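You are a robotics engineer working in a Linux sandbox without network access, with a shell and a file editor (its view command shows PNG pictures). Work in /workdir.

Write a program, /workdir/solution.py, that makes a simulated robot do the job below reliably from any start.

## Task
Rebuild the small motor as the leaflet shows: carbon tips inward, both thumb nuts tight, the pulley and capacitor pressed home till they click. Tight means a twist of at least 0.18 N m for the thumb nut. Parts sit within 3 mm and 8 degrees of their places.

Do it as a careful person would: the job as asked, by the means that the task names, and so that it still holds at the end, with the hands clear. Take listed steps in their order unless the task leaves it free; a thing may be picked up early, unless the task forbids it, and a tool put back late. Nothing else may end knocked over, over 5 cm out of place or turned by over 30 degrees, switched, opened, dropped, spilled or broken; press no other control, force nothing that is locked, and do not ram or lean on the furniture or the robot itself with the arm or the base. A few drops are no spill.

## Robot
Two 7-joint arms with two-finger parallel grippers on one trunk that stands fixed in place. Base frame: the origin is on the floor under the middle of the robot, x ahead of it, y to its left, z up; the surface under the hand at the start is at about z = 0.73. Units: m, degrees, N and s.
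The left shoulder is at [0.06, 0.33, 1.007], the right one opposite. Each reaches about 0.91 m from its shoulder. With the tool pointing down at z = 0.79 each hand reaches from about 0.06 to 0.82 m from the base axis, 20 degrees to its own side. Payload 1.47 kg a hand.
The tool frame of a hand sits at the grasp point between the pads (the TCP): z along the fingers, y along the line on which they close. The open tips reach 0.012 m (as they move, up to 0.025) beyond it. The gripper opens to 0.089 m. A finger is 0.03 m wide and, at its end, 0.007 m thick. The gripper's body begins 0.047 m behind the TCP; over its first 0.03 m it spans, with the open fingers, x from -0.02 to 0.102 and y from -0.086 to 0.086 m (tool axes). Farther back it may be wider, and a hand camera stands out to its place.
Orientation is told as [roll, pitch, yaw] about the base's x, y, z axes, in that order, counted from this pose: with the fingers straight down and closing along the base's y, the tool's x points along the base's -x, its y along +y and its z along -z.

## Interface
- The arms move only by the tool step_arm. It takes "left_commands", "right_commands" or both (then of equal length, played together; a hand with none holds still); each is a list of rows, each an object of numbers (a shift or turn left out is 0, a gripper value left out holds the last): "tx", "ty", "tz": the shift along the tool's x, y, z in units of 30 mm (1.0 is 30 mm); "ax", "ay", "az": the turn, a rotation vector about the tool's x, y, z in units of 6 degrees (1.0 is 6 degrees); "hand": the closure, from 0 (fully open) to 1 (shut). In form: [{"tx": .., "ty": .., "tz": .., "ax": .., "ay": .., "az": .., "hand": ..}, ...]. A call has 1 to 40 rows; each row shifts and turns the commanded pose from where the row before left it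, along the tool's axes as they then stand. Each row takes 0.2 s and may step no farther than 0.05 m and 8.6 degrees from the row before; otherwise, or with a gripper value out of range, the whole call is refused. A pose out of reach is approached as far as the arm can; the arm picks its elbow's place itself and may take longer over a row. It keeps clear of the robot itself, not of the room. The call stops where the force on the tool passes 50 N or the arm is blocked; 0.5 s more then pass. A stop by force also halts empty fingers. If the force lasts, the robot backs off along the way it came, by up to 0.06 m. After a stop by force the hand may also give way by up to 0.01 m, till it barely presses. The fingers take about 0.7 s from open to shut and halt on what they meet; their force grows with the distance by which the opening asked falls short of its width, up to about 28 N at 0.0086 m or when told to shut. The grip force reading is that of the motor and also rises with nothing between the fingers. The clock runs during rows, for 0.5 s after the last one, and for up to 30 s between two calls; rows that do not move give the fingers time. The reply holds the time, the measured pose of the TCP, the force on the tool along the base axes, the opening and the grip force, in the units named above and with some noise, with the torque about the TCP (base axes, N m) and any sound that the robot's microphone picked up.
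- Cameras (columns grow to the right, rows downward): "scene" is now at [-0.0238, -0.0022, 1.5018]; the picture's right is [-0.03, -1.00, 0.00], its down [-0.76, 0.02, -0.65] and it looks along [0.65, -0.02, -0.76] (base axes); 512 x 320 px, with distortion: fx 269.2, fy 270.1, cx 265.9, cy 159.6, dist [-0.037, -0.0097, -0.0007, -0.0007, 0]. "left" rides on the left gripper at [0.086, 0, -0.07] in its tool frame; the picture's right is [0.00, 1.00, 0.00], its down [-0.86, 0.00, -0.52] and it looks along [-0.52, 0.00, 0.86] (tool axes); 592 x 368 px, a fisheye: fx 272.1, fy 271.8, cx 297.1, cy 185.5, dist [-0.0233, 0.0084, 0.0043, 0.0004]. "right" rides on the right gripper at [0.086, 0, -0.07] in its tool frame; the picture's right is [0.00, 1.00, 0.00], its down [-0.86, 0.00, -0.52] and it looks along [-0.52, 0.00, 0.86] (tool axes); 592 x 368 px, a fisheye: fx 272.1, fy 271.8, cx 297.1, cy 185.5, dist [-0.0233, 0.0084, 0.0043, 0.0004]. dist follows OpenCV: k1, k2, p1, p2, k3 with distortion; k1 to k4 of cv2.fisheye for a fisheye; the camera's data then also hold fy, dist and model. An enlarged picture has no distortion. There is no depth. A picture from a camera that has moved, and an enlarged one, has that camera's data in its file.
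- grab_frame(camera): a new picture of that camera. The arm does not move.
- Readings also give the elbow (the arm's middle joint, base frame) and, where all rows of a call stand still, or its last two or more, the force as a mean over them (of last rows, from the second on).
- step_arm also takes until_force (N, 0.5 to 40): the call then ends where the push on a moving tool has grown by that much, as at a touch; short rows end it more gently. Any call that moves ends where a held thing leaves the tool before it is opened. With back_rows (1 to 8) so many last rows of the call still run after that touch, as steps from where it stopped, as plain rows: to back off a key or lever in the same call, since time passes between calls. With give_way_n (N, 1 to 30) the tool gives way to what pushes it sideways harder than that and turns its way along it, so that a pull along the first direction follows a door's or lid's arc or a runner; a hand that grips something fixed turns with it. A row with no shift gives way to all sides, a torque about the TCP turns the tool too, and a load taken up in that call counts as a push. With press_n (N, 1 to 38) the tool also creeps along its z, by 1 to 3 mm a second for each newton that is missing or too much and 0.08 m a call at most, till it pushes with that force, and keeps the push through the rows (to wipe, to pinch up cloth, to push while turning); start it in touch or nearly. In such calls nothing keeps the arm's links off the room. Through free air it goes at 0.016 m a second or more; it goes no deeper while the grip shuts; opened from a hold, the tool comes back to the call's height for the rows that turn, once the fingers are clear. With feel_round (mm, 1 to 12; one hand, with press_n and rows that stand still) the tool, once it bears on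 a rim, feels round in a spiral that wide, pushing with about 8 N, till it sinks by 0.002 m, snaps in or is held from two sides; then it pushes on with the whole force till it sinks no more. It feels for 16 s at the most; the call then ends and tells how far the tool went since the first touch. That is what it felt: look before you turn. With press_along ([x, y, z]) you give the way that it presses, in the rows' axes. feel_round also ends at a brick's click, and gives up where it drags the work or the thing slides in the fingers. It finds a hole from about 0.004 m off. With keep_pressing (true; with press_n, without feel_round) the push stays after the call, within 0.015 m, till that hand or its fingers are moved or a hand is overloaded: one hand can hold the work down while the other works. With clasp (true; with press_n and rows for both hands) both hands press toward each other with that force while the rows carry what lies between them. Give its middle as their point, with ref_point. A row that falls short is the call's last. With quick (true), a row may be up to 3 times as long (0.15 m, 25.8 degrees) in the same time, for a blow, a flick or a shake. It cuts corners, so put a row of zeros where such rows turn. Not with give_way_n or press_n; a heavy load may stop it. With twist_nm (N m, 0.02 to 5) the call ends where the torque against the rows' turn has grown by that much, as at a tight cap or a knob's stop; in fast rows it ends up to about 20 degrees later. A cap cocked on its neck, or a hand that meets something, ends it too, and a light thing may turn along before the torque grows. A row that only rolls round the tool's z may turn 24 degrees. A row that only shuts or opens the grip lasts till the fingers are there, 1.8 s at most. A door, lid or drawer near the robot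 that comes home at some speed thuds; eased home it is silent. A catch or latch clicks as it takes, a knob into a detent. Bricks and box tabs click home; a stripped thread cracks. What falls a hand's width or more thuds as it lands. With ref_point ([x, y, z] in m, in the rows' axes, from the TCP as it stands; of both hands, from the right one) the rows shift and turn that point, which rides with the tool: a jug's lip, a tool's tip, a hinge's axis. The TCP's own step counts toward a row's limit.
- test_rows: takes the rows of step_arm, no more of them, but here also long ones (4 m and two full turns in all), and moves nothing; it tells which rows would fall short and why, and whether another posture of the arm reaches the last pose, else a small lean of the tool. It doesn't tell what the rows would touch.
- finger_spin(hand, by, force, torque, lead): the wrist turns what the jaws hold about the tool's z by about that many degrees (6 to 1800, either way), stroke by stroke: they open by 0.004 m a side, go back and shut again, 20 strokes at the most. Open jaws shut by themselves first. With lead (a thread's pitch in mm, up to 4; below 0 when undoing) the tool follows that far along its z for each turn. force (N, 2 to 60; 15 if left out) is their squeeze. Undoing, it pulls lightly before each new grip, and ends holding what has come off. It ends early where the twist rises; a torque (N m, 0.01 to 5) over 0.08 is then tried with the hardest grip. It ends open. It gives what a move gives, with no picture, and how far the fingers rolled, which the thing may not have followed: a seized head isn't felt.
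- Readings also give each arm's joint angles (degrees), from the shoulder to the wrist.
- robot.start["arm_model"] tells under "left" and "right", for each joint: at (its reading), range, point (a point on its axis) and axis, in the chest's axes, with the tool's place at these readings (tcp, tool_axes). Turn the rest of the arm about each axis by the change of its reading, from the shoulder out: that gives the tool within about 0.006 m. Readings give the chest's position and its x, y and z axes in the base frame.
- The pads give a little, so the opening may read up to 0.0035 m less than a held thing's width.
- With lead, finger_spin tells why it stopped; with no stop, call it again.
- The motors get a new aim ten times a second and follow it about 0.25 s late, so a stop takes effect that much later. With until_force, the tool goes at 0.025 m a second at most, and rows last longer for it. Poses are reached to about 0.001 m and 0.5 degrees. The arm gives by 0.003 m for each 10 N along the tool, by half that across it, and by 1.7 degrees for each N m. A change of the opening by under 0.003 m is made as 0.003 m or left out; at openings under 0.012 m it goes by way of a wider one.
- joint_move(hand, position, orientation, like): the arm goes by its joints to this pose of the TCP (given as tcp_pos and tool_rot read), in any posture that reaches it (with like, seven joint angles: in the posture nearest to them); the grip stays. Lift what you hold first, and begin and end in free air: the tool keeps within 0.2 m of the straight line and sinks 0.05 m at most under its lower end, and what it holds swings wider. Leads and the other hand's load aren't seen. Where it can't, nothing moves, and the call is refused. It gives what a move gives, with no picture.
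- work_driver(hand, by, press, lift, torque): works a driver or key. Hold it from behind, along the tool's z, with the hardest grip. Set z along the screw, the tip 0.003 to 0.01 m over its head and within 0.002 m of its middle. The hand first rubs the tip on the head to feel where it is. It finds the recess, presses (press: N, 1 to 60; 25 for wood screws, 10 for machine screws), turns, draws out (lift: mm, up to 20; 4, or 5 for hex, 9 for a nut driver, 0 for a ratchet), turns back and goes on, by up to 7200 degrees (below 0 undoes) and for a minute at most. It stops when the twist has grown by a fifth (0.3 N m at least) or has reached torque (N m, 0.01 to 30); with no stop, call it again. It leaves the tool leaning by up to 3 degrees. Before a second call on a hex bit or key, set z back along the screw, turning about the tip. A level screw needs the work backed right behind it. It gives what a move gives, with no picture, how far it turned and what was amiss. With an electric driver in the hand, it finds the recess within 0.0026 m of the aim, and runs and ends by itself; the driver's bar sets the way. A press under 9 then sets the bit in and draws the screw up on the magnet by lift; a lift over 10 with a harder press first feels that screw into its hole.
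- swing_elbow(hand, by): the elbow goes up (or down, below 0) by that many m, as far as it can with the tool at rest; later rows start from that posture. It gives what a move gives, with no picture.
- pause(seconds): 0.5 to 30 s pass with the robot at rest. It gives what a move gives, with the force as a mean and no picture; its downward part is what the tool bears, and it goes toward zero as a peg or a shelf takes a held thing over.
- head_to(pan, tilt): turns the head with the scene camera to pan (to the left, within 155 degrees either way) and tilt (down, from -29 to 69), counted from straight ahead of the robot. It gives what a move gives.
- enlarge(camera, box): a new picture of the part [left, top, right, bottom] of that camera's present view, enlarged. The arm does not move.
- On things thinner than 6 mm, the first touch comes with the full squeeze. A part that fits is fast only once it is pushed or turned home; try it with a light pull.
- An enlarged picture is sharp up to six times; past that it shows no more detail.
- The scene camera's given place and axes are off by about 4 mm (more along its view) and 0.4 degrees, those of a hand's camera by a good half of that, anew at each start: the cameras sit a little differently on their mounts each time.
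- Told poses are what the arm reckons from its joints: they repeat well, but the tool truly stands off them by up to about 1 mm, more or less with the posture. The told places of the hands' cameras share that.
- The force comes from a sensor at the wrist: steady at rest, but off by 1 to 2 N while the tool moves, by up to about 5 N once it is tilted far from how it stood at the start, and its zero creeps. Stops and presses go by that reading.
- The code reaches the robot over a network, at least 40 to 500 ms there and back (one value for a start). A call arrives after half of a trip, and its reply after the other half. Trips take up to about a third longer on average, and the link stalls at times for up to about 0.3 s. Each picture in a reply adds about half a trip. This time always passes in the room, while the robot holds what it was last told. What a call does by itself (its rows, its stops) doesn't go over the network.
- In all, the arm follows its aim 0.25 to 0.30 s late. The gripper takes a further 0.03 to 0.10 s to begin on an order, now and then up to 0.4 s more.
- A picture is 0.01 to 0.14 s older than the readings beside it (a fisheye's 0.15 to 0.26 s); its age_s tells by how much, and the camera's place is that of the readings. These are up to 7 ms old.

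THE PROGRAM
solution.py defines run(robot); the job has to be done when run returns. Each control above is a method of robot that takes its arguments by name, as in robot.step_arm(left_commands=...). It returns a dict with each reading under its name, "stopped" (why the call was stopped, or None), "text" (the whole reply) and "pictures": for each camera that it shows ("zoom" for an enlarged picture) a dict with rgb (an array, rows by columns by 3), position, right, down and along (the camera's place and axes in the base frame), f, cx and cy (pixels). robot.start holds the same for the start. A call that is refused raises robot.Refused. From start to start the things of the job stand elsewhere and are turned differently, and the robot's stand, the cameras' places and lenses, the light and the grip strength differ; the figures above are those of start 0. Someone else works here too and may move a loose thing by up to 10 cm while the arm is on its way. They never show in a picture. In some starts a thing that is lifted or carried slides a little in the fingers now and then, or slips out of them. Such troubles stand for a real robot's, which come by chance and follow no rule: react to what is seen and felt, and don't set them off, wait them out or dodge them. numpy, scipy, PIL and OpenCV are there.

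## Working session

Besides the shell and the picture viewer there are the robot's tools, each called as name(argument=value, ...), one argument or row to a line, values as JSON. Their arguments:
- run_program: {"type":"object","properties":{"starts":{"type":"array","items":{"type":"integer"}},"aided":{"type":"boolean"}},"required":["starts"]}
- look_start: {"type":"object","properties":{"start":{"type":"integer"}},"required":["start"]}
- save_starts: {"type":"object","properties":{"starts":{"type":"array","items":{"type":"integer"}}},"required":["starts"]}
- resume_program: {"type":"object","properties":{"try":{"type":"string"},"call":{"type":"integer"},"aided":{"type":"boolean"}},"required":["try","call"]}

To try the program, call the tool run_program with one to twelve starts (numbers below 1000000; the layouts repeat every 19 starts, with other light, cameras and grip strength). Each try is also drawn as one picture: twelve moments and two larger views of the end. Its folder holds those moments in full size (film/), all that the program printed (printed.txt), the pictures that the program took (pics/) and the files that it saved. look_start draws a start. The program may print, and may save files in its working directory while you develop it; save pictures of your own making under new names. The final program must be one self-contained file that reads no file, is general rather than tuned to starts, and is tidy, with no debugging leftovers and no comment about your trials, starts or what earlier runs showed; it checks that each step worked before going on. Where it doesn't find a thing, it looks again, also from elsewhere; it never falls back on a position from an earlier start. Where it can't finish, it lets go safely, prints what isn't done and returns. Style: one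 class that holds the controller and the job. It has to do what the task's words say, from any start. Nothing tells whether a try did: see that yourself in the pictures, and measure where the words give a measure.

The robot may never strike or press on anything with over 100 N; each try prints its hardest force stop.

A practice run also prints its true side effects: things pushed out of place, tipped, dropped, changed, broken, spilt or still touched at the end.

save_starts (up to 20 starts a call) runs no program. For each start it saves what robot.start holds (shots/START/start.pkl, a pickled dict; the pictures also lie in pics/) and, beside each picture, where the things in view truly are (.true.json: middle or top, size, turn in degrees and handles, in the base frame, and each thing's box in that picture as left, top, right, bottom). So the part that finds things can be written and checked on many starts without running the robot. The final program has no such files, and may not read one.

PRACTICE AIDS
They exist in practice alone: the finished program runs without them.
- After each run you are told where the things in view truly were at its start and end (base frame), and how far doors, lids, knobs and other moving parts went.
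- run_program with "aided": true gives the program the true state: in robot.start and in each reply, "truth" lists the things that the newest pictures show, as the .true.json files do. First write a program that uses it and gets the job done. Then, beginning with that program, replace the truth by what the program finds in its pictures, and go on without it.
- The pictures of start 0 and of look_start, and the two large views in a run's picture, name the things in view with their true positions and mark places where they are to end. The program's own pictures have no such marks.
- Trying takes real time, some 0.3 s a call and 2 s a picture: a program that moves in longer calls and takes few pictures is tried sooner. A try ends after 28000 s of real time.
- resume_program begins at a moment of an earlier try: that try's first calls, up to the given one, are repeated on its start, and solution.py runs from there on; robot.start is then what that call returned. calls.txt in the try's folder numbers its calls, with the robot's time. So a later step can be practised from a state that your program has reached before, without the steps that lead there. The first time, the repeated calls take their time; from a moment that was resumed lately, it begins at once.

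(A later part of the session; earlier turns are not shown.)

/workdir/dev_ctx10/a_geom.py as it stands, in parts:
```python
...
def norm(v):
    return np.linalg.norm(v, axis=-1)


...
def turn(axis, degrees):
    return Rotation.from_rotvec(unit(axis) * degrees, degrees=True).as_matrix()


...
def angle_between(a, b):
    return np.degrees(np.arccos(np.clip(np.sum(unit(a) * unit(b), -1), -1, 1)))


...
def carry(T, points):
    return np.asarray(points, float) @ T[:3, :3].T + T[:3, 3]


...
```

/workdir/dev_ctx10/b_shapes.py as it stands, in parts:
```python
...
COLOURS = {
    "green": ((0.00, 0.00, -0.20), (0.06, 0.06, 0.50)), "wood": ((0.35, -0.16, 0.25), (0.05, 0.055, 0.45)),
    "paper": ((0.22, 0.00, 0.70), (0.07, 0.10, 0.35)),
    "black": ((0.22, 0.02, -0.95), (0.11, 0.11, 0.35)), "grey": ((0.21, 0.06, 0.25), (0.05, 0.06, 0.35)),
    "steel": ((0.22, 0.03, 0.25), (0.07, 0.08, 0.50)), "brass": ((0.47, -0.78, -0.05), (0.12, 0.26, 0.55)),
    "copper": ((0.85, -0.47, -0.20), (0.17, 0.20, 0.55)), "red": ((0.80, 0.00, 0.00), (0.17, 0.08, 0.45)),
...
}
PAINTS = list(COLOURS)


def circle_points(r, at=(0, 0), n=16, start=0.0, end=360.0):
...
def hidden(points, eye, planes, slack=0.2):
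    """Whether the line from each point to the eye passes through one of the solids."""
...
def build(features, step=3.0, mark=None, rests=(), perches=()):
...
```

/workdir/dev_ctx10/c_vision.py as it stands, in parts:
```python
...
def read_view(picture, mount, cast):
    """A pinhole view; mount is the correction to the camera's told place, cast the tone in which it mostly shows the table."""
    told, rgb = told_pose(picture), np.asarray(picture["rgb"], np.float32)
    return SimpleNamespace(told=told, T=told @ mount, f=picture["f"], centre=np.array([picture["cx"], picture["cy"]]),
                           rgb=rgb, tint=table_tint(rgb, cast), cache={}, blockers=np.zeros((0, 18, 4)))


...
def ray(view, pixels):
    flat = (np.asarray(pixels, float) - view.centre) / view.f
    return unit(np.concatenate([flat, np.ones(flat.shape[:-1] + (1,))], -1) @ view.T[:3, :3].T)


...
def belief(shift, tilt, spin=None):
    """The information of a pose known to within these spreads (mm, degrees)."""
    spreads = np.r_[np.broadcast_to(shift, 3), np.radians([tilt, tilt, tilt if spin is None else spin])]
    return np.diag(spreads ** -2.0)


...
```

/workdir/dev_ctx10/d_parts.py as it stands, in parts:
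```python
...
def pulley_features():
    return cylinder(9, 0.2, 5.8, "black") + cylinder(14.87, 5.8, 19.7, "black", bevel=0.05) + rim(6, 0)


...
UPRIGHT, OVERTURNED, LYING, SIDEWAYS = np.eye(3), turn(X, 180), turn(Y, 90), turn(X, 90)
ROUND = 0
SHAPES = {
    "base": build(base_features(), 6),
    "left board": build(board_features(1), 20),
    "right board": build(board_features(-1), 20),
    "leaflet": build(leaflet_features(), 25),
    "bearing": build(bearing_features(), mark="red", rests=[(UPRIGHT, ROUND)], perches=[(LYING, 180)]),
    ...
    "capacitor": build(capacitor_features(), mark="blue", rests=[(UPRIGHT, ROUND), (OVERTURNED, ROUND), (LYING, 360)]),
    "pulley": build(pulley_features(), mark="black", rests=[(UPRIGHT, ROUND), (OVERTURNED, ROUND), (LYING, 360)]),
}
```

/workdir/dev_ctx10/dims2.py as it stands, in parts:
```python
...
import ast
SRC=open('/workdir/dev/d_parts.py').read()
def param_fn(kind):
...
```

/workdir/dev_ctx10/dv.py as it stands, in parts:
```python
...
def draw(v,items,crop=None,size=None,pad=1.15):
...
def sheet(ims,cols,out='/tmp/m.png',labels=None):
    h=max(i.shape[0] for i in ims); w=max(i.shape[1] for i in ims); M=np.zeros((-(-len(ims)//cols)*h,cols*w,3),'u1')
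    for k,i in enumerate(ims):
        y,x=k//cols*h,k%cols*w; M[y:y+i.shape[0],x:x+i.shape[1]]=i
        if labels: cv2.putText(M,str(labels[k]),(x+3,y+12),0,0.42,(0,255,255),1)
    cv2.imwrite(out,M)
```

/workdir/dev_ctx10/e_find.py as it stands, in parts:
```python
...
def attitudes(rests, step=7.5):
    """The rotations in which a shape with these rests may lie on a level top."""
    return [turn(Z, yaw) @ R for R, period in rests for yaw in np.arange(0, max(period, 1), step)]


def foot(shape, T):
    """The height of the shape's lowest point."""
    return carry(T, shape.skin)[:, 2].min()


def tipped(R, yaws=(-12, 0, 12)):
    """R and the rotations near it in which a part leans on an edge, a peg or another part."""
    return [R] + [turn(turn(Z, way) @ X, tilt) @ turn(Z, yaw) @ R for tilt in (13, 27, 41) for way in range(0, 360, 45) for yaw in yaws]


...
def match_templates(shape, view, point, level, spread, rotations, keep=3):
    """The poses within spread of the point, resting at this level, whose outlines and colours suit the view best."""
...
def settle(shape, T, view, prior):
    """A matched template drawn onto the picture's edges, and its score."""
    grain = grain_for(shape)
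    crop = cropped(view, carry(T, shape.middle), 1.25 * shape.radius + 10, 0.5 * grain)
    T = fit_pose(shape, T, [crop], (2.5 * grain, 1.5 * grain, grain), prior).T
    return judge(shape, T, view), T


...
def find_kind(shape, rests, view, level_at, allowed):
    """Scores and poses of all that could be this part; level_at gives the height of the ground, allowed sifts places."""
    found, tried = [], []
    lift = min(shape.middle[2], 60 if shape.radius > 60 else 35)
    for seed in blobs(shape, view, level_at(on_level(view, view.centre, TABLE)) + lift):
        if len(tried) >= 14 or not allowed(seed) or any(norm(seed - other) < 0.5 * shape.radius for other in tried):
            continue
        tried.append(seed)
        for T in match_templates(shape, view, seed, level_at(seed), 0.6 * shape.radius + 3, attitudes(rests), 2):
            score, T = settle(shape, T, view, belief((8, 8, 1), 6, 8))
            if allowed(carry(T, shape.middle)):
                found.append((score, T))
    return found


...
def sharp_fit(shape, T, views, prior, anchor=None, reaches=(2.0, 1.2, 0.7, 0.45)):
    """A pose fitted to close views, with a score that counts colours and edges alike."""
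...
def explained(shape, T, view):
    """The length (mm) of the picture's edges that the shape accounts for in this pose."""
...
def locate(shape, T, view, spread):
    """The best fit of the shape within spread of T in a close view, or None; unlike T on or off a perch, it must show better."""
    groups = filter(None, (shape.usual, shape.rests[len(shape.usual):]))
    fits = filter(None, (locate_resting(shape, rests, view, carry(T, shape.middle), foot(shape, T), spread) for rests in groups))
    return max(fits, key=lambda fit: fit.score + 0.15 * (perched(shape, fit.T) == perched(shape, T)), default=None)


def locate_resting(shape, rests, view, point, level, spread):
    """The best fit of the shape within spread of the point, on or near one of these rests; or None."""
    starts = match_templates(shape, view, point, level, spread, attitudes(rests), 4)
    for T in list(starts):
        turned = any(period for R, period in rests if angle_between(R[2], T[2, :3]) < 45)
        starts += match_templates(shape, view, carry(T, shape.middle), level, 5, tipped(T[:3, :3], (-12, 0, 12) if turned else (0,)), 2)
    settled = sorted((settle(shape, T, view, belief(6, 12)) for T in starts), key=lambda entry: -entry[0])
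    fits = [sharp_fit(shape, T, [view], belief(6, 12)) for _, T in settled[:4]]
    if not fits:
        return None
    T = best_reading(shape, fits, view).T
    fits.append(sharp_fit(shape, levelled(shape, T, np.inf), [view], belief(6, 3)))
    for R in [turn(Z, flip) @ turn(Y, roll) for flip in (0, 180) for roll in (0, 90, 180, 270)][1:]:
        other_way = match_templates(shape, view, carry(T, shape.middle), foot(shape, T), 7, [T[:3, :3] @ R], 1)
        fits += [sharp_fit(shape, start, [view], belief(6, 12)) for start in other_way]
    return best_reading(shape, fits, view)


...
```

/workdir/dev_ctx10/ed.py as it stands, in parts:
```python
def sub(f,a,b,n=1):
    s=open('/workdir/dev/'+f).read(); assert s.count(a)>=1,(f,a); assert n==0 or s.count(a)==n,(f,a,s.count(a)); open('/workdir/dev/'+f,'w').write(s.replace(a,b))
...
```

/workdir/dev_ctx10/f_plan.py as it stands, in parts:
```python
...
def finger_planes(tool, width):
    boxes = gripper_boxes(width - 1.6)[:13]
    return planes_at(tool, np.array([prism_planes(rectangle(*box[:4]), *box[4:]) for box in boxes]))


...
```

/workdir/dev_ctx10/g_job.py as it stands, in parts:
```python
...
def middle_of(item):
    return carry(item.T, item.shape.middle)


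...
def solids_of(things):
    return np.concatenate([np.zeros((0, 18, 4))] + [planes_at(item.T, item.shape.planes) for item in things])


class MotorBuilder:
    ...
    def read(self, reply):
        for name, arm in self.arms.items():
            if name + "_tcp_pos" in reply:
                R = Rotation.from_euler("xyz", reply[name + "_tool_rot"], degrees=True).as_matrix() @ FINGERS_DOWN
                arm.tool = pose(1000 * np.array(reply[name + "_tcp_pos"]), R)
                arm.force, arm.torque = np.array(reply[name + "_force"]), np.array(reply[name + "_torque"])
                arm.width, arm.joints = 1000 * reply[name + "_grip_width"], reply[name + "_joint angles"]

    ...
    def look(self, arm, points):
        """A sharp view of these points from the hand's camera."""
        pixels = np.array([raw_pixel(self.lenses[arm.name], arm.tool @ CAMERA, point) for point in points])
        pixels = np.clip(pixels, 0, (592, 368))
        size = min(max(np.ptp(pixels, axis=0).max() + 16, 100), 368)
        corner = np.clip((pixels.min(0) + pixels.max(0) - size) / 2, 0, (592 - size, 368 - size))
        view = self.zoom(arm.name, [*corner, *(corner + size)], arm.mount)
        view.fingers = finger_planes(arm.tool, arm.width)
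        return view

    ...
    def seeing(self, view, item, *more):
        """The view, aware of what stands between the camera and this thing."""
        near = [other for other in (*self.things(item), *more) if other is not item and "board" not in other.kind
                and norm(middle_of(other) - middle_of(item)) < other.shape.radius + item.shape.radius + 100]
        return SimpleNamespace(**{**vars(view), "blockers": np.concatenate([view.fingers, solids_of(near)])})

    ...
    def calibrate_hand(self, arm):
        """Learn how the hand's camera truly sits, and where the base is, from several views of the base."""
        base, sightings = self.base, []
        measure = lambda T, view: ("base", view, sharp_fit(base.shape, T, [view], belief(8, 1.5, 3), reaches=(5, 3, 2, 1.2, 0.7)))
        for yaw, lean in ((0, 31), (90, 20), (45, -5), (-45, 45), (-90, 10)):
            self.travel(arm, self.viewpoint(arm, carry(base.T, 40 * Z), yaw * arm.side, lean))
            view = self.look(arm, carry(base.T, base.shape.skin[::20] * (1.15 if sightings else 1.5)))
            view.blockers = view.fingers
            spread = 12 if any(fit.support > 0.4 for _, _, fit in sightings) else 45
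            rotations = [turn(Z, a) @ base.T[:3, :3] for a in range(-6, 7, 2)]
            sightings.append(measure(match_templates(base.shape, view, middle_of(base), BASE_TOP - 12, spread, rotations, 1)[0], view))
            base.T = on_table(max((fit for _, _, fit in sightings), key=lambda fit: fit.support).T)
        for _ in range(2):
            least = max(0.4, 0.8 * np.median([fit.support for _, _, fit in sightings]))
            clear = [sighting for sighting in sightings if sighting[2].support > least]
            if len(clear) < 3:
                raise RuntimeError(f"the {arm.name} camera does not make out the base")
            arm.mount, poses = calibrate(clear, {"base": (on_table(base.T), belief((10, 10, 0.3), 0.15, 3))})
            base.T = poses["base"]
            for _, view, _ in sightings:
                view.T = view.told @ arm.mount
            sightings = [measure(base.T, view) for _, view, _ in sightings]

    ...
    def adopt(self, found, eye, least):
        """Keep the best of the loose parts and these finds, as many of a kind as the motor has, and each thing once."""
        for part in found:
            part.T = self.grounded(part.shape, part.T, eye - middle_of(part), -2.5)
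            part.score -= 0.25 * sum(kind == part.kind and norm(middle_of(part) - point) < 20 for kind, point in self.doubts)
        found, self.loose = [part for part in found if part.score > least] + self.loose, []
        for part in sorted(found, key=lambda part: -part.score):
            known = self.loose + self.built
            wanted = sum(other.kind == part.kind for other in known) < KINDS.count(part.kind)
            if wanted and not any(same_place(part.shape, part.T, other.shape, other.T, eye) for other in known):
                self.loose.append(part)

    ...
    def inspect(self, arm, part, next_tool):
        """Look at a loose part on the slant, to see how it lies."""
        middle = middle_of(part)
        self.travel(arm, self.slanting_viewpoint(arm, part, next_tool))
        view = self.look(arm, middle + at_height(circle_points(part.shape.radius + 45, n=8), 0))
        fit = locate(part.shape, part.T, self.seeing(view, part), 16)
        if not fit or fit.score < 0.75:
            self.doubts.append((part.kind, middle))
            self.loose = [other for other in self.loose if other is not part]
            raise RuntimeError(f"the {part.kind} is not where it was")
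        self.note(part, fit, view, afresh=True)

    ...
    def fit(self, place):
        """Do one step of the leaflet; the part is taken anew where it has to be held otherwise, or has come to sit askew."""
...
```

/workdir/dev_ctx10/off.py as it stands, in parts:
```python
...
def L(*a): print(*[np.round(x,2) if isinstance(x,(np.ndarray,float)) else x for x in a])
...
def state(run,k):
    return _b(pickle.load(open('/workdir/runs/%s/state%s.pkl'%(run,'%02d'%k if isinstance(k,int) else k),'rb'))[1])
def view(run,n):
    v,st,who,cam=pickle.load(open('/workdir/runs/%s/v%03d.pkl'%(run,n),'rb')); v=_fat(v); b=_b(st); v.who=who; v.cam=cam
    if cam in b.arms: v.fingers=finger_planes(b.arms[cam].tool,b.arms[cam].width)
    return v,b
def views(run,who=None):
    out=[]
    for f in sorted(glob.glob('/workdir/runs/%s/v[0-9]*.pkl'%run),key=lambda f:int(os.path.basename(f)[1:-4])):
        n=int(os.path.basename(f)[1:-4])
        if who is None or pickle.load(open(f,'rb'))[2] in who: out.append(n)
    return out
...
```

View /tmp/m.png

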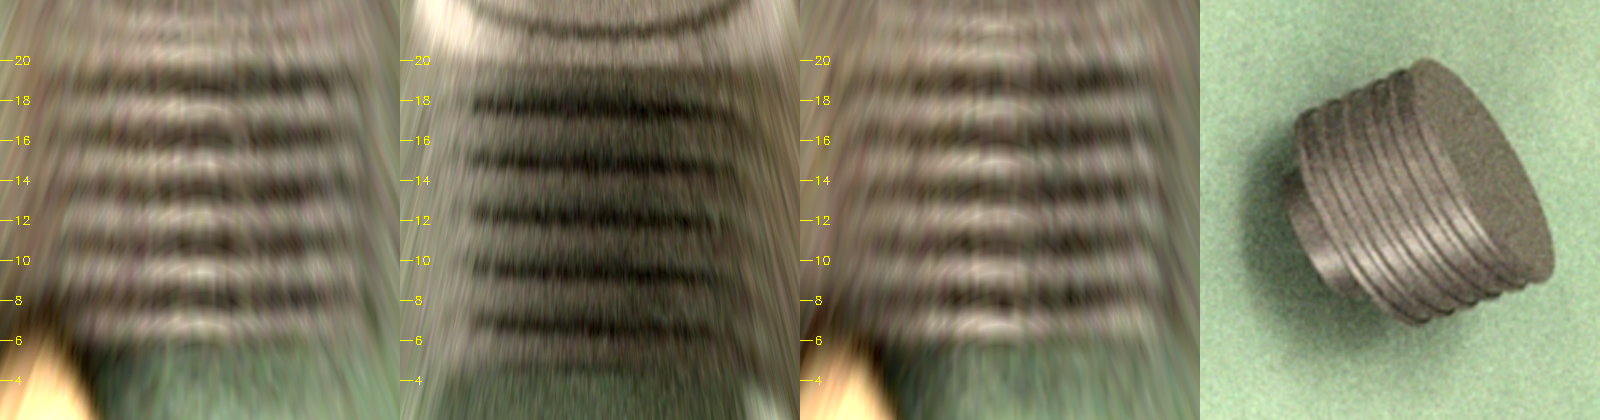

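```bash
cd /workdir/dev; cat > /tmp/e.py <<'E'
exec(open('/workdir/dev/ed.py').read())
sub('d_parts.py','''"pulley": build(pulley_features(), mark="black", rests=[(UPRIGHT, ROUND), (OVERTURNED, ROUND), (LYING, 360)]),''',
'''"pulley": build(pulley_features(), mark="black", rests=[(UPRIGHT, ROUND), (OVERTURNED, ROUND), (LYING, 360), (turn(Y, 44), 360)]),''')
sub('e_find.py','''    starts = match_templates(shape, view, point, level, spread, attitudes(rests), 4)
    for T in list(starts):
        turned = any(period for R, period in rests if angle_between(R[2], T[2, :3]) < 45)
        starts += match_templates(shape, view, carry(T, shape.middle), level, 5, tipped(T[:3, :3], (-12, 0, 12) if turned else (0,)), 2)
    settled = sorted((settle(shape, T, view, belief(6, 12)) for T in starts), key=lambda entry: -entry[0])
    fits = [sharp_fit(shape, T, [view], belief(6, 12)) for _, T in settled[:4]]
''','''    resting = [T for rest in rests for T in match_templates(shape, view, point, level, spread, attitudes([rest]), 1)]
    starts = match_templates(shape, view, point, level, spread, attitudes(rests), 4)
    for T in list(starts):
        turned = any(period for R, period in rests if angle_between(R[2], T[2, :3]) < 45)
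        starts += match_templates(shape, view, carry(T, shape.middle), level, 5, tipped(T[:3, :3], (-12, 0, 12) if turned else (0,)), 2)
    settled = sorted((settle(shape, T, view, belief(6, 12)) for T in starts), key=lambda entry: -entry[0])
    settled[4:] = [settle(shape, T, view, belief(6, 3)) for T in resting]
    fits = [sharp_fit(shape, T, [view], belief(6, 12)) for _, T in settled]
''')
E
python /tmp/e.py; cat ed.py; cd ..; cat > /tmp/a.py <<'E'
exec(open('/workdir/dev/off.py').read())
run='034_start90'
sh=SHAPES['pulley']
ims=[]
for n in (452,464,536,545,555,593):
    v,b=view(run,n)
    p=[p for p in b.loose if p.kind=='pulley'][0]
    t=time.time();f=locate(sh,p.T,b.seeing(v,p),16)
    print(n,'->',f.score,f.T[:3,2],carry(f.T,sh.middle),foot(sh,f.T),time.time()-t)
    ims.append(draw(v,[(sh,f.T)],0,400,2))
sheet(ims,3)
E
python /tmp/a.py | grep -v "fit "; grep -n "def note\|def locate\|'note'\|\"note\"" dev/z_dev.py; cat dev/z_dev.py | sed -n 60,142p
```

```text
def sub(f,a,b,n=1):
    s=open('/workdir/dev/'+f).read(); assert s.count(a)>=1,(f,a); assert n==0 or s.count(a)==n,(f,a,s.count(a)); open('/workdir/dev/'+f,'w').write(s.replace(a,b))
def redo(f,start,end,new):
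    s=open('/workdir/dev/'+f).read(); i=s.index(start); j=s.index(end,i+1) if end else len(s); open('/workdir/dev/'+f,'w').write(s[:i]+new+s[j:])
452 -> 1.1118929875252608 [-0.01193701  0.00295782  0.99992438] [ 646.70696037 -403.78464142  738.35069585] 728.4908803300618 1.5645592212677002
464 -> 1.063926986670953 [-0.01277712  0.00356288  0.99991202] [ 646.72600046 -404.18339145  738.60351126] 728.7352916436995 1.5085155963897705
536 -> 1.1405906908128487 [0.58732124 0.36918819 0.72024568] [513.46229675  -2.97179652 739.71638813] 726.4815902852054 2.5052099227905273
    locate sc0.62 sup0.35
545 -> 0.6174915309321038 [ 0.07971722 -0.18469906 -0.97955675] [516.36891067  -4.06943523 740.75292475] 728.2307525021045 3.3493566513061523
    locate sc0.05 sup0.01
555 -> 0.05374067994926886 [ 0.16965409 -0.48632666  0.85714868] [541.96999032 -62.64154551 742.73647685] 729.7511626282536 2.7171006202697754
    locate sc0.87 sup0.73
593 -> 0.8667706932025059 [ 0.16965269 -0.67753446  0.71565705] [661.55170746  36.86779036 760.21286136] 746.9036193025829 2.764392852783203
69:_wrap("note", lambda s, r, t, part, *a: L("    note", part.kind, "sc%.2f" % part.score, np.round(middle_of(part), 1), "z%s" % np.round(part.T[:3, 2], 2), _tr(part)))
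96:def locate(*a):
def _wrap(name, after):
    f = getattr(MotorBuilder, name)
    def g(self, *a, **k):
        t0 = time.process_time(); r = f(self, *a, **k); after(self, r, time.process_time() - t0, *a); return r
    setattr(MotorBuilder, name, g)
def _gd(o):
    t = o.tool; return "yaw%.0f lean%.0f roll%.0f c%.1f l%.1f" % (np.degrees(np.arctan2(t[1, 1], t[0, 1])) - 90, np.degrees(np.arcsin(t[2, 0])), np.degrees(np.arcsin(t[2, 1])), o.cost, o.lift)
def _md(m): return "%s %s" % (np.round(m[:3, 3], 2), np.round(rotvec(m[:3, :3]), 2))
_wrap("plan", lambda s, r, t, part, *a: r[2] is None or L("    plan", part.kind, "%.1f" % r[0], r[1].hand, "w", r[1].hold.width, np.round(r[1].hold.T[:3, 3]), _gd(r[1]), "|", _gd(r[2]), "" if getattr(r[2], "final", 0) else "STAGE"))
_wrap("note", lambda s, r, t, part, *a: L("    note", part.kind, "sc%.2f" % part.score, np.round(middle_of(part), 1), "z%s" % np.round(part.T[:3, 2], 2), _tr(part)))
_wrap("calibrate_hand", lambda s, r, t, arm: L("MOUNT", arm.name, _md(arm.mount), "base", _pd(s.base.T)))
_wrap("calibrate_head", lambda s, r, t, v: L("MOUNT head", _md(s.head_mount), *[k + " " + _pd(f.T) for k, f in s.fixtures.items()]))
_wrap("find_parts", lambda s, r, t, *a: L("PARTS %.0fs" % t, *["%s %.2f %s up%.1f;" % (p.kind, p.score, np.round(middle_of(p)).astype(int), p.T[2, 2]) for p in s.loose if p.kind in a[1]]))
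_TR = [[]]
_NM = {'ball bearing':'bearing','brush plate':'plate','brush holder':'holder','spacer sleeve':'sleeve','small stator':'stator','wound rotor':'rotor','cooling fan':'fan','bearing bracket':'bracket','thumb nut':'nut'}
def _tr(part):
    c = [t for t in _TR[0] if _NM.get(t["name"], t["name"]) == part.kind and "centre" in t]
    if not c: return ""
    t = min(c, key=lambda t: norm(1000 * np.array(t["centre"]) - middle_of(part)))
    return "ERR%s tilt %.1f/%s" % (np.round(middle_of(part) - 1000 * np.array(t["centre"]), 1), angle_between(part.T[:3, 2], Z), t.get("tilt"))
def _sight(s, r, t, arm):
    p = arm.load; c = pose(p.shape.middle); d = difference(p.grip @ c, p.taken @ c); L("    sight", p.kind, np.round(d[:3], 1), np.round(np.degrees(d[3:]), 1), _tr(p))
_wrap("sight", _sight)
def _glimpse(s, arm):
    px = raw_pixel(s.lenses["scene"], s.head.T, middle_of(arm.load)); c = np.clip(px - (48, 26), 0, (416, 260)); s.zoom("scene", (*c, *(c + (96, 60))), s.head_mount)
_wrap("sight", lambda s, r, t, arm: GLIMPSE and _glimpse(s, arm))
GLIMPSE = False
_held = fit_held
def fit_held(*a):
    f = _held(*a); L("    held sup%.2f sc%.2f" % (f.support, f.score)); return f
_wrap("lower", lambda s, r, t, arm, seat, place, end, free: L("    SHORT %.1f gate %.1f end %.1f dF" % (r, place.gates[0], end), np.round(arm.force - free, 1)))
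_wrap("free_spots", lambda s, r, t, *a: L("    spots", *[np.round(p) for p in r]))
_sits = sits_at
def sits_at(shape, T, view):
    r = _sits(shape, T, view); L("    SITS", r, len(view), _tr(SimpleNamespace(kind=[k for k, v in SHAPES.items() if v is shape][0], T=T, shape=shape))); return r
_locate = locate
def locate(*a):
    f = _locate(*a); f and (f.score < 0.9) and L("    locate sc%.2f sup%.2f" % (f.score, f.support)); return f
_follow = follow_up
def follow_up(*a):
    f = _follow(*a); (f.score < 0.9) and L("    follow sc%.2f sup%.2f" % (f.score, f.support)); return f
def _guard(name):
    f = getattr(MotorBuilder, name)
    def g(self, *a):
        k = len(self.built)
        if name != "prepare":
            L("==== STEP", k, KINDS[k], "call", _N[0], name if name != "fit" else "")
            self._recover = name == "recover"
            pickle.dump((_N[0], _state(self)), open("state%02d%s.pkl" % (k, "_%d" % _N[0] if self.setbacks else ""), "wb"))
            if k >= UNTIL: raise KeyboardInterrupt
        try: return f(self, *a)
        except RuntimeError: raise
        except Exception: L("!!!! ERROR", traceback.format_exc()); print(traceback.format_exc()[-500:]); raise
    setattr(MotorBuilder, name, g)
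for _name in ("fit", "recover", "prepare"): _guard(_name)
SABOTAGE = []
_come = MotorBuilder.come_over
def come_over(self, arm, leave, place):
    if arm.load.kind in SABOTAGE:
        SABOTAGE.remove(arm.load.kind); s = np.random.default_rng(int(arm.aim[0, 3] * 10)).uniform(0, 0.85)
        goal = self.raised(arm, pose(arm.aim[:3, 3] * (1 - s) + leave.tool[:3, 3] * s, arm.aim[:3, :3])[None])[0]
        self.travel(arm, within_reach(arm.shoulder, goal)); o = arm.opening; self.grip(arm, o + 20); self.grip(arm, o)
        raise RuntimeError("test drop at %.2f" % s)
    return _come(self, arm, leave, place)
MotorBuilder.come_over = come_over
_RuntimeError = RuntimeError
class RuntimeError(_RuntimeError):
    def __init__(self, m): super().__init__(m); L("!!!! SETBACK", m); print("[%d] %s" % (_N[0], m))
def run(robot):
    b = MotorBuilder(robot)
    try:
        if STATES:
            here = np.r_[b.arms["left"].tool[:3, 3], b.arms["right"].tool[:3, 3]]
            sts = [pickle.loads(zlib.decompress(base64.b64decode(s))) for s in STATES]
            n, st = min(sts, key=lambda s: norm(here - np.r_[s[1]["arms"]["left"].tool[:3, 3], s[1]["arms"]["right"].tool[:3, 3]]))
            vars(b).update(_fat(st)); b.read(robot.start); _N[0] = n; b.prepared = True; b.casts = {c: b.casts.get(c, np.array([-0.16, -0.17, 4.55])) for c in ("scene", "left", "right")}
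            if st.get("_recover"): b.recover()
        if "experiment" in globals(): experiment(b)
        else: b.run()
    except KeyboardInterrupt: pass
    except Exception: L(traceback.format_exc()); print(traceback.format_exc()[-600:])
    pickle.dump((_N[0], _state(b)), open("state_end.pkl", "wb"))
    print("built", len(b.built), "t", _N[1], "calls", _N[0], "cpu %.0f" % time.process_time())
```

View /tmp/m.png

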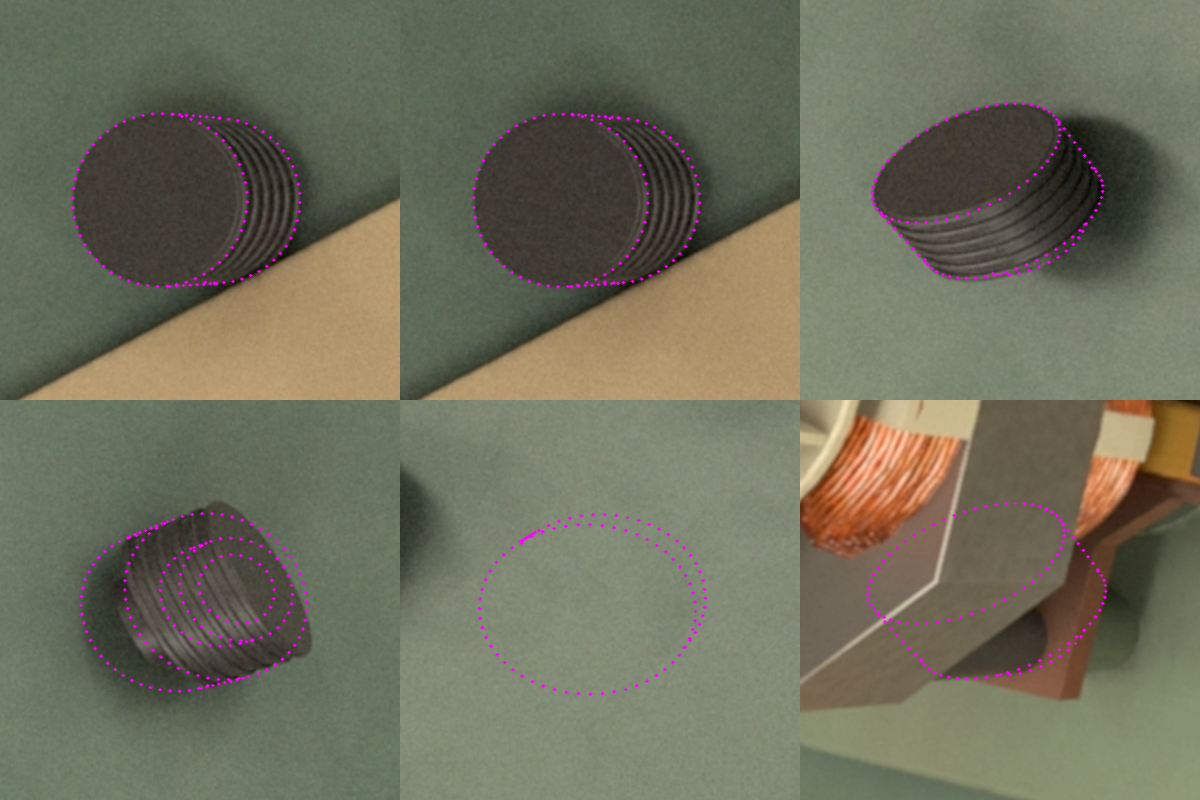

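```bash
cd /workdir; cat > /tmp/a.py <<'E'
exec(open('/workdir/dev/off.py').read())
run='034_start90'
sh=SHAPES['pulley']
_br=best_reading
def best_reading(shape,fits,view):
    ls=np.array([explained(shape,f.T,view) for f in fits])
    for f,l in zip(fits,ls): print('   cand %.2f sup %.2f len %.0f tot %.2f'%(f.score,f.support,l,f.score+0.8*l/ls.max()),np.round(carry(f.T,shape.middle),1),np.round(f.T[:3,2],2),round(foot(shape,f.T),1))
    print()
    return _br(shape,fits,view)
for n in (545,):
    v,b=view(run,n)
    p=[p for p in b.loose if p.kind=='pulley'][0]
    f=locate(sh,p.T,b.seeing(v,p),16)
    print(n,'->',f.score,f.T[:3,2])
E
python /tmp/a.py | grep -v "fit "
```

```text
   cand 0.77 sup 0.39 len 122 tot 1.09 [517.6  -5.2 735.1] [-0.39  0.15  0.91] 722.5
   cand 0.79 sup 0.42 len 125 tot 1.12 [517.6  -5.2 735. ] [-0.39  0.14  0.91] 722.4
   cand 0.73 sup 0.35 len 103 tot 1.00 [512.8  -4.8 741.2] [-0.55  0.08  0.83] 728.2
   cand 0.79 sup 0.46 len 142 tot 1.17 [512.7  -2.5 741. ] [-0.51 -0.23  0.83] 727.9
   cand 0.75 sup 0.46 len 164 tot 1.18 [517.4  -5.8 732.3] [-0.09  0.22  0.97] 720.8
   cand 0.53 sup 0.24 len 303 tot 1.33 [517.1  -4.7 739.9] [-0.01 -0.07 -1.  ] 729.1
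   cand 0.66 sup 0.34 len 137 tot 1.02 [517.6  -3.1 743.1] [-0.96 -0.29 -0.02] 728.1
   cand 0.74 sup 0.39 len 155 tot 1.15 [513.   -7.2 743.7] [-0.66  0.29  0.7 ] 730.3

   cand 0.77 sup 0.39 len 122 tot 1.06 [517.6  -5.2 735.1] [-0.39  0.15  0.91] 722.5
   cand 0.79 sup 0.42 len 125 tot 1.09 [517.6  -5.2 735. ] [-0.39  0.14  0.91] 722.4
   cand 0.73 sup 0.35 len 103 tot 0.98 [512.8  -4.8 741.2] [-0.55  0.08  0.83] 728.2
   cand 0.79 sup 0.46 len 142 tot 1.14 [512.7  -2.5 741. ] [-0.51 -0.23  0.83] 727.9
   cand 0.75 sup 0.46 len 164 tot 1.15 [517.4  -5.8 732.3] [-0.09  0.22  0.97] 720.8
   cand 0.53 sup 0.24 len 303 tot 1.26 [517.1  -4.7 739.9] [-0.01 -0.07 -1.  ] 729.1
   cand 0.66 sup 0.34 len 137 tot 0.99 [517.6  -3.1 743.1] [-0.96 -0.29 -0.02] 728.1
   cand 0.74 sup 0.39 len 155 tot 1.12 [513.   -7.2 743.7] [-0.66  0.29  0.7 ] 730.3
   cand 0.53 sup 0.27 len 288 tot 1.23 [516.8  -4.4 740.4] [-0.04  0.   -1.  ] 730.0
   cand 0.54 sup 0.28 len 295 tot 1.26 [511.2  -4.7 740.4] [ 0.99  0.08 -0.08] 725.0
   cand 0.77 sup 0.46 len 166 tot 1.18 [514.8  -5.7 735.9] [0.06 0.24 0.97] 724.2
   cand 0.66 sup 0.35 len 154 tot 1.04 [513.5  -4.  743.9] [-0.99 -0.11  0.1 ] 728.8
   cand 0.62 sup 0.35 len 328 tot 1.42 [516.4  -4.1 740.8] [ 0.08 -0.18 -0.98] 728.2
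   cand 0.56 sup 0.27 len 150 tot 0.92 [511.7  -3.8 746. ] [-1.    0.05  0.04] 731.2
   cand 0.77 sup 0.46 len 166 tot 1.18 [514.8  -5.7 735.9] [0.06 0.24 0.97] 724.2
   cand 0.49 sup 0.23 len 265 tot 1.13 [508.9  -4.1 743.6] [ 1.   -0.01  0.02] 728.8

    locate sc0.62 sup0.35
545 -> 0.6174915309321038 [ 0.07971722 -0.18469906 -0.97955675]
```

```bash
cd /workdir; cat > /tmp/a.py <<'E'
exec(open('/workdir/dev/off.py').read())
run='034_start90'
sh=SHAPES['pulley']
ims=[];lab=[]
for n,st in ((553,553),(574,574),(612,612),(632,632),(652,652),(675,675)):
    v,b=view(run,n); s=state(run,'18_%d'%st)
    p=[p for p in s.loose if p.kind=='pulley'][0]
    ims.append(draw(v,[(sh,p.T)])); lab.append('%d %s %.2f'%(n,v.who,p.score))
    L(n,v.T[:3,3],v.f,middle_of(p))
sheet(ims,3,labels=lab)
E
python /tmp/a.py | grep -v "fit "
```

```text
553 [ 553.78   -3.73 1033.18] 301.9 [555.23 -71.92 745.72]
574 [ 552.59    2.39 1031.04] 299.9 [522.65 146.25 754.63]
612 [ 552.78   -2.74 1032.58] 301.9 [550.53 -76.29 746.  ]
632 [ 553.08   -3.53 1033.48] 302.8 [ 536.65 -111.77  746.3 ]
652 [ 552.57   -2.24 1032.79] 301.9 [549.74 -77.14 745.99]
675 [ 782.62   -1.68 1033.48] 292.9 [767.59 -74.02 745.84]
```

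View /tmp/m.png

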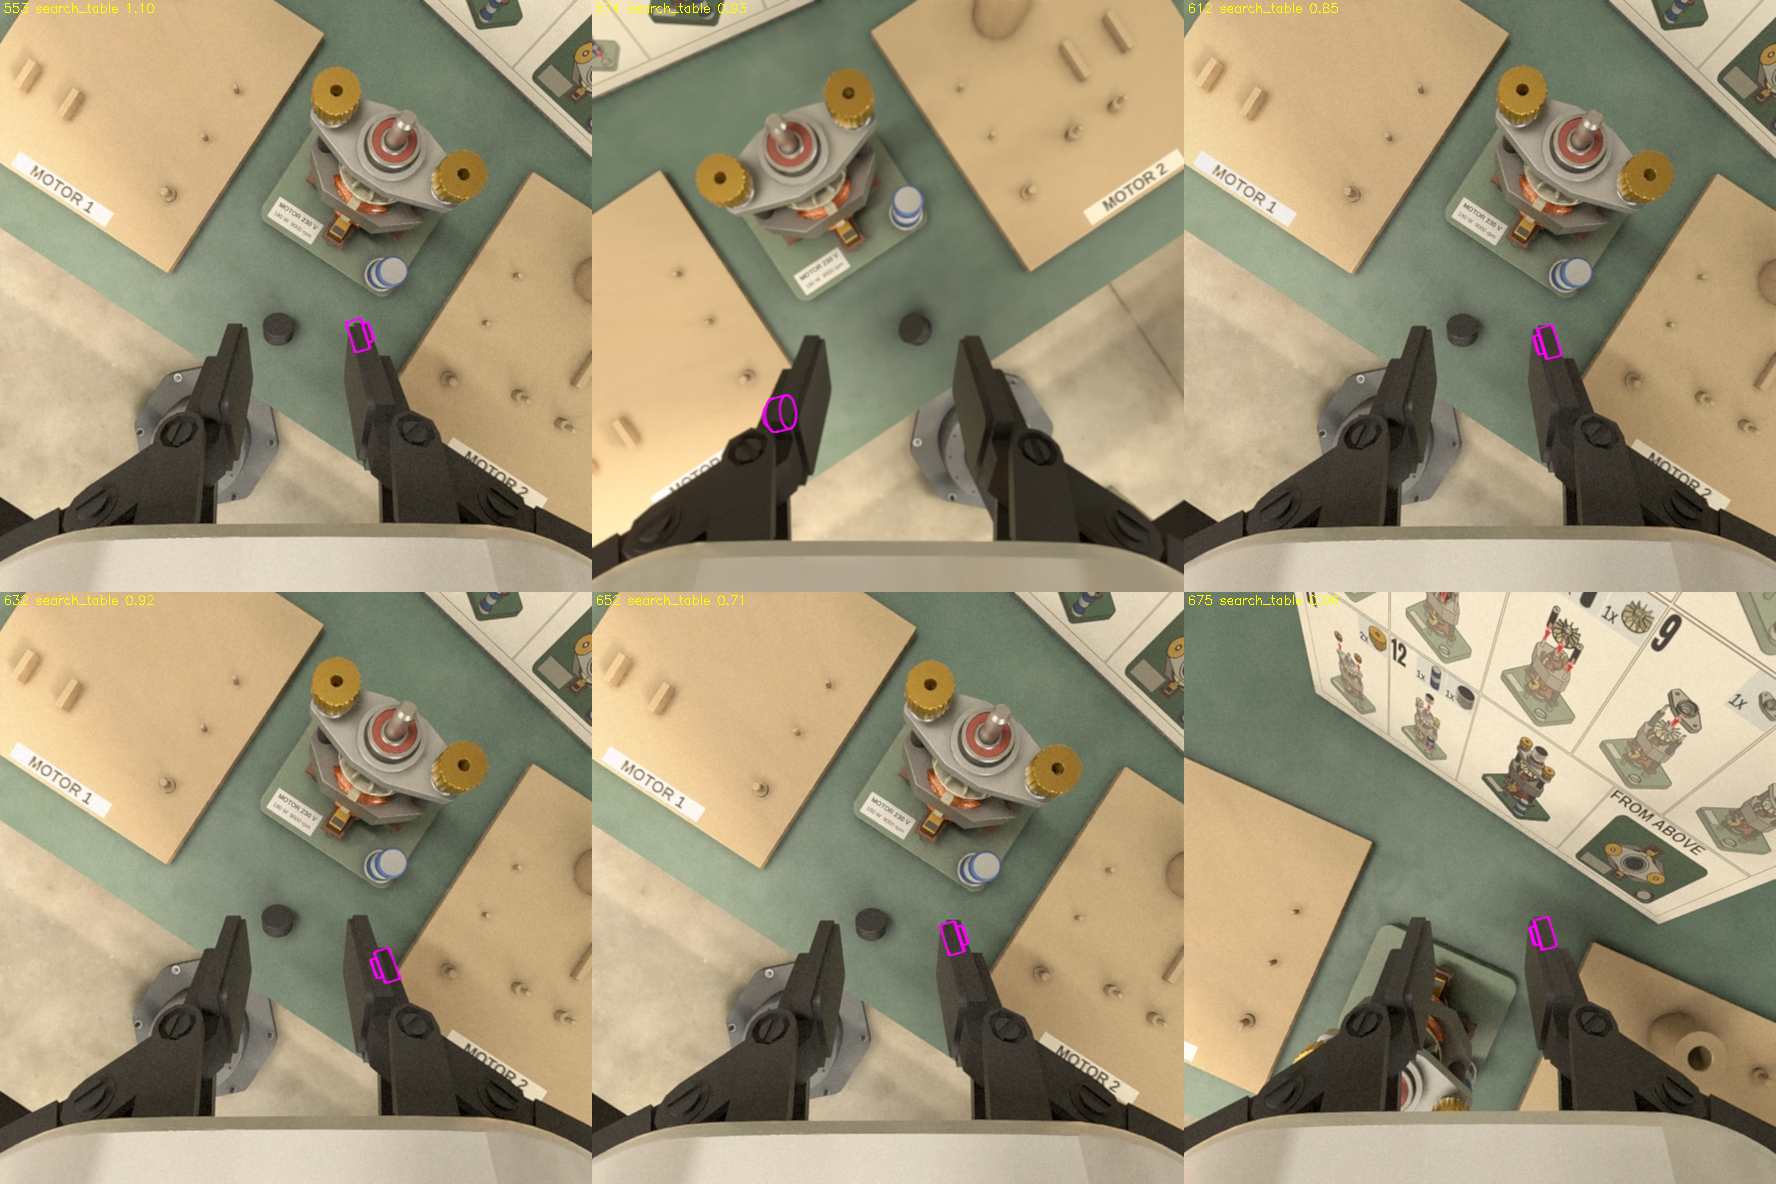

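```bash
cd /workdir; grep -n "def finger_planes" -A14 dev/*.py | cut -d- -f2- ; cat > /tmp/a.py <<'E'
exec(open('/workdir/dev/off.py').read())
run='034_start90'
ims=[]
for n in (553,574):
    v,b=view(run,n)
    im=draw(v,[])
    px=np.array(list(itertools.product(range(0,592,5),repeat=2)))
    P=v.T[:3,3]+ray(v,px)*300
    for sl,c in ((-4,(0,255,255)),(0.2,(255,0,255))):
        for q in px[hidden(P,v.T[:3,3],v.fingers,sl)]: cv2.circle(im,tuple(map(int,q)),1,c,-1)
    ims.append(im)
sheet(ims,2)
E
python /tmp/a.py | grep -v "fit "
```

```text
dev/f_plan.py:43:def finger_planes(tool, width):
44-    boxes = gripper_boxes(width - 1.6)[:13]
45-    return planes_at(tool, np.array([prism_planes(rectangle(*box[:4]), *box[4:]) for box in boxes]))
46-
47-
48-def height_map(things, middle, half, floor=TABLE, margins=MARGINS, cell=1.0):
49-    """The heights of the things, seen from above round the middle, in one layer for each margin."""
50-    size = int(2 * half / cell)
51-    origin = np.asarray(middle[:2]) - half
52-    heights = np.full((size, size), floor, np.float32)
53-    for thing in things:
54-        for planes, corners in zip(planes_at(thing.T, thing.shape.planes), thing.shape.corners):
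55-            spread = (carry(thing.T, corners)[:, :2] - origin) / cell
56-            (i0, j0), (i1, j1) = (np.clip(bound, 0, size).astype(int) for bound in (spread.min(0), spread.max(0) + 1))
57-            xs, ys = origin[0] + cell * (np.arange(i0, i1) + 0.5), origin[1] + cell * (np.arange(j0, j1) + 0.5)
```

View /tmp/m.png

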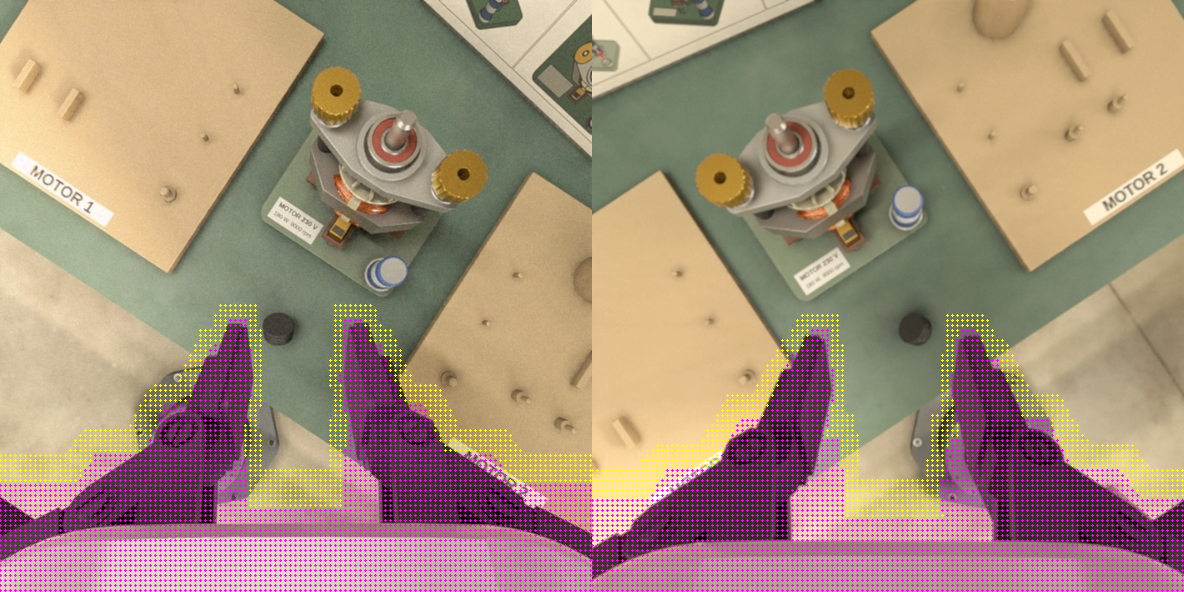

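```bash
cd /workdir/dev; cat > /tmp/e.py <<'E'
exec(open('/workdir/dev/ed.py').read())
sub('c_vision.py','cache={}, blockers=np.zeros((0, 18, 4)))','cache={}, fingers=NO_SOLIDS, blockers=NO_SOLIDS)')
sub('b_shapes.py','PAINTS = list(COLOURS)\n','PAINTS = list(COLOURS)\nNO_SOLIDS = np.zeros((0, 18, 4))\n')
sub('g_job.py','np.concatenate([np.zeros((0, 18, 4))] + [','np.concatenate([NO_SOLIDS] + [')
sub('g_job.py','        view.fingers = finger_planes(arm.tool, arm.width)\n','        view.fingers = view.blockers = finger_planes(arm.tool, arm.width)\n')
sub('g_job.py','            view.blockers = view.fingers\n','',3)
sub('e_find.py','''    found, tried = [], []
    lift =''','''    found, tried = [], []
    possible = lambda point: allowed(point) and not hidden(point[None], view.T[:3, 3], view.fingers, -2)[0]
    lift =''')
sub('e_find.py','if len(tried) >= 14 or not allowed(seed) or','if len(tried) >= 14 or not possible(seed) or')
sub('e_find.py','            if allowed(carry(T, shape.middle)):','            if possible(carry(T, shape.middle)):')
sub('g_job.py','part.score -= 0.25 * sum(kind == part.kind and norm(middle_of(part) - point) < 20 for kind, point in self.doubts)',
 'part.score -= sum(doubt for kind, point, doubt in self.doubts if kind == part.kind and norm(middle_of(part) - point) < 20)')
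sub('g_job.py','self.doubts.append((part.kind, middle))','self.doubts.append((part.kind, middle, min(0.8 - fit.score, 0.3) if fit else 0.3))')
E
python /tmp/e.py; grep -n "blockers" g_job.py; grep -n "def _fat" -B12 -A14 z_dev.py | head -60; cd ..; cat > /tmp/reg.py <<'E'
exec(open('/workdir/dev/off.py').read())
import re
def L(*a): pass
for run in sys.argv[1:]:
    log=open('/workdir/runs/%s/log.txt'%run,errors='ignore').read()
    for n in views(run,('inspect',)):
        m=re.search(r'\[%d \d+\]\s+note (\w+) sc([\d.]+) \[([^\]]*)\] z\[([^\]]*)\]'%n,log)
        if not m: continue
        kind=m[1]; c=np.array(m[3].split(),float); z=np.array(m[4].split(),float)
        v,b=view(run,n)
        p=min([p for p in b.loose if p.kind==kind],key=lambda p:norm(middle_of(p)-c))
        t=time.time(); f=locate(p.shape,p.T,b.seeing(v,p),16)
        a=angle_between(f.T[:3,2],z); d=norm((carry(f.T,p.shape.middle)-c)[:2])
        sym=min(a,180-a) if kind in('bearing','sleeve','washer','stator') else a
        print(run,n,kind,'old %s new %.2f ang %.0f d %.1f t%.1f'%(m[2],f.score,sym,d,time.time()-t),'<<<<' if sym>7 or d>7 else '',flush=True)
E
export OMP_NUM_THREADS=1 OPENBLAS_NUM_THREADS=1
(timeout 540 python /tmp/reg.py 034_start90 034_start1007 032_start1003 028_start78 028_start93 > /tmp/r1.txt 2>&1 &
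timeout 540 python /tmp/reg.py 034_start1010 034_start1025 032_start1009 032_start1021 028_start91 > /tmp/r2.txt 2>&1; wait); cat /tmp/r1.txt /tmp/r2.txt | grep -c old; grep -h "<<<<\|Error" /tmp/r1.txt /tmp/r2.txt
```

```text
219:        view.fingers = view.blockers = finger_planes(arm.tool, arm.width)
230:        return SimpleNamespace(**{**vars(view), "blockers": np.concatenate([view.fingers, solids_of(near)])})
7-def L(*a):
8-    _LOG.write("[%d %.0f] " % (_N[0], _N[1]) + " ".join(str(np.round(x, 2)) if isinstance(x, (np.ndarray, float, np.floating)) else str(x) for x in a) + "\n"); _LOG.flush()
9-np.set_printoptions(suppress=True, linewidth=200)
10-def _pd(T):
11-    return "%s z%s yaw%.1f" % (np.round(T[:3, 3], 1), np.round(T[:3, 2], 3), np.degrees(np.arctan2(T[1, 0], T[0, 0])))
12-def _slim(o):
13-    if isinstance(o, SimpleNamespace):
14-        if hasattr(o, "planes"): return ("SHAPE", [k for k, v in SHAPES.items() if v is o][0])
15-        return SimpleNamespace(**{k: (v.astype(np.uint8) if k == "rgb" else {} if k == "cache" else _slim(v)) for k, v in vars(o).items()})
16-    if isinstance(o, dict): return {k: _slim(v) for k, v in o.items()}
17-    if isinstance(o, list): return [_slim(v) for v in o]
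18-    return o
19:def _fat(o):
20-    if isinstance(o, tuple) and len(o) == 2 and isinstance(o[0], str) and o[0] == "SHAPE": return SHAPES[o[1]]
21-    if isinstance(o, SimpleNamespace): return SimpleNamespace(**{k: v.astype(np.float32) if k == "rgb" else _fat(v) for k, v in vars(o).items()})
22-    if isinstance(o, dict): return {k: _fat(v) for k, v in o.items()}
23-    if isinstance(o, list): return [_fat(v) for v in o]
24-    return o
25-def _state(b): return _slim({k: v for k, v in vars(b).items() if k != "robot"})
26-_call = MotorBuilder.call
27-def call(self, control, **a):
28-    try: r = _call(self, control, **a)
29-    except _RuntimeError: _N[0] += 1; raise
30-    _N[0] += 1; _N[1] = r.get("t", _N[1])
31-    if r.get("truth"): _TR[0] = r["truth"]; pickle.dump((_N[0], r["truth"]), _TF); _TF.flush()
32-    if control == "enlarge": return r
33-    h = a.get("hand") or ("left" if "left_commands" in a else "right" if "right_commands" in a else None)
228
034_start90 452 pulley old 1.09 new 1.11 ang 37 d 3.8 t1.6 <<<<
034_start90 464 pulley old 1.08 new 1.06 ang 37 d 3.5 t1.7 <<<<
034_start90 593 pulley old 0.90 new 0.87 ang 56 d 7.1 t2.7 <<<<
032_start1003 180 rotor old 0.90 new 0.90 ang 0 d 8.1 t4.2 <<<<
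034_start1010 34 bearing old 1.23 new 1.23 ang 0 d 9.3 t2.3 <<<<
032_start1009 107 holder old 1.12 new 1.12 ang 0 d 7.5 t2.7 <<<<
```

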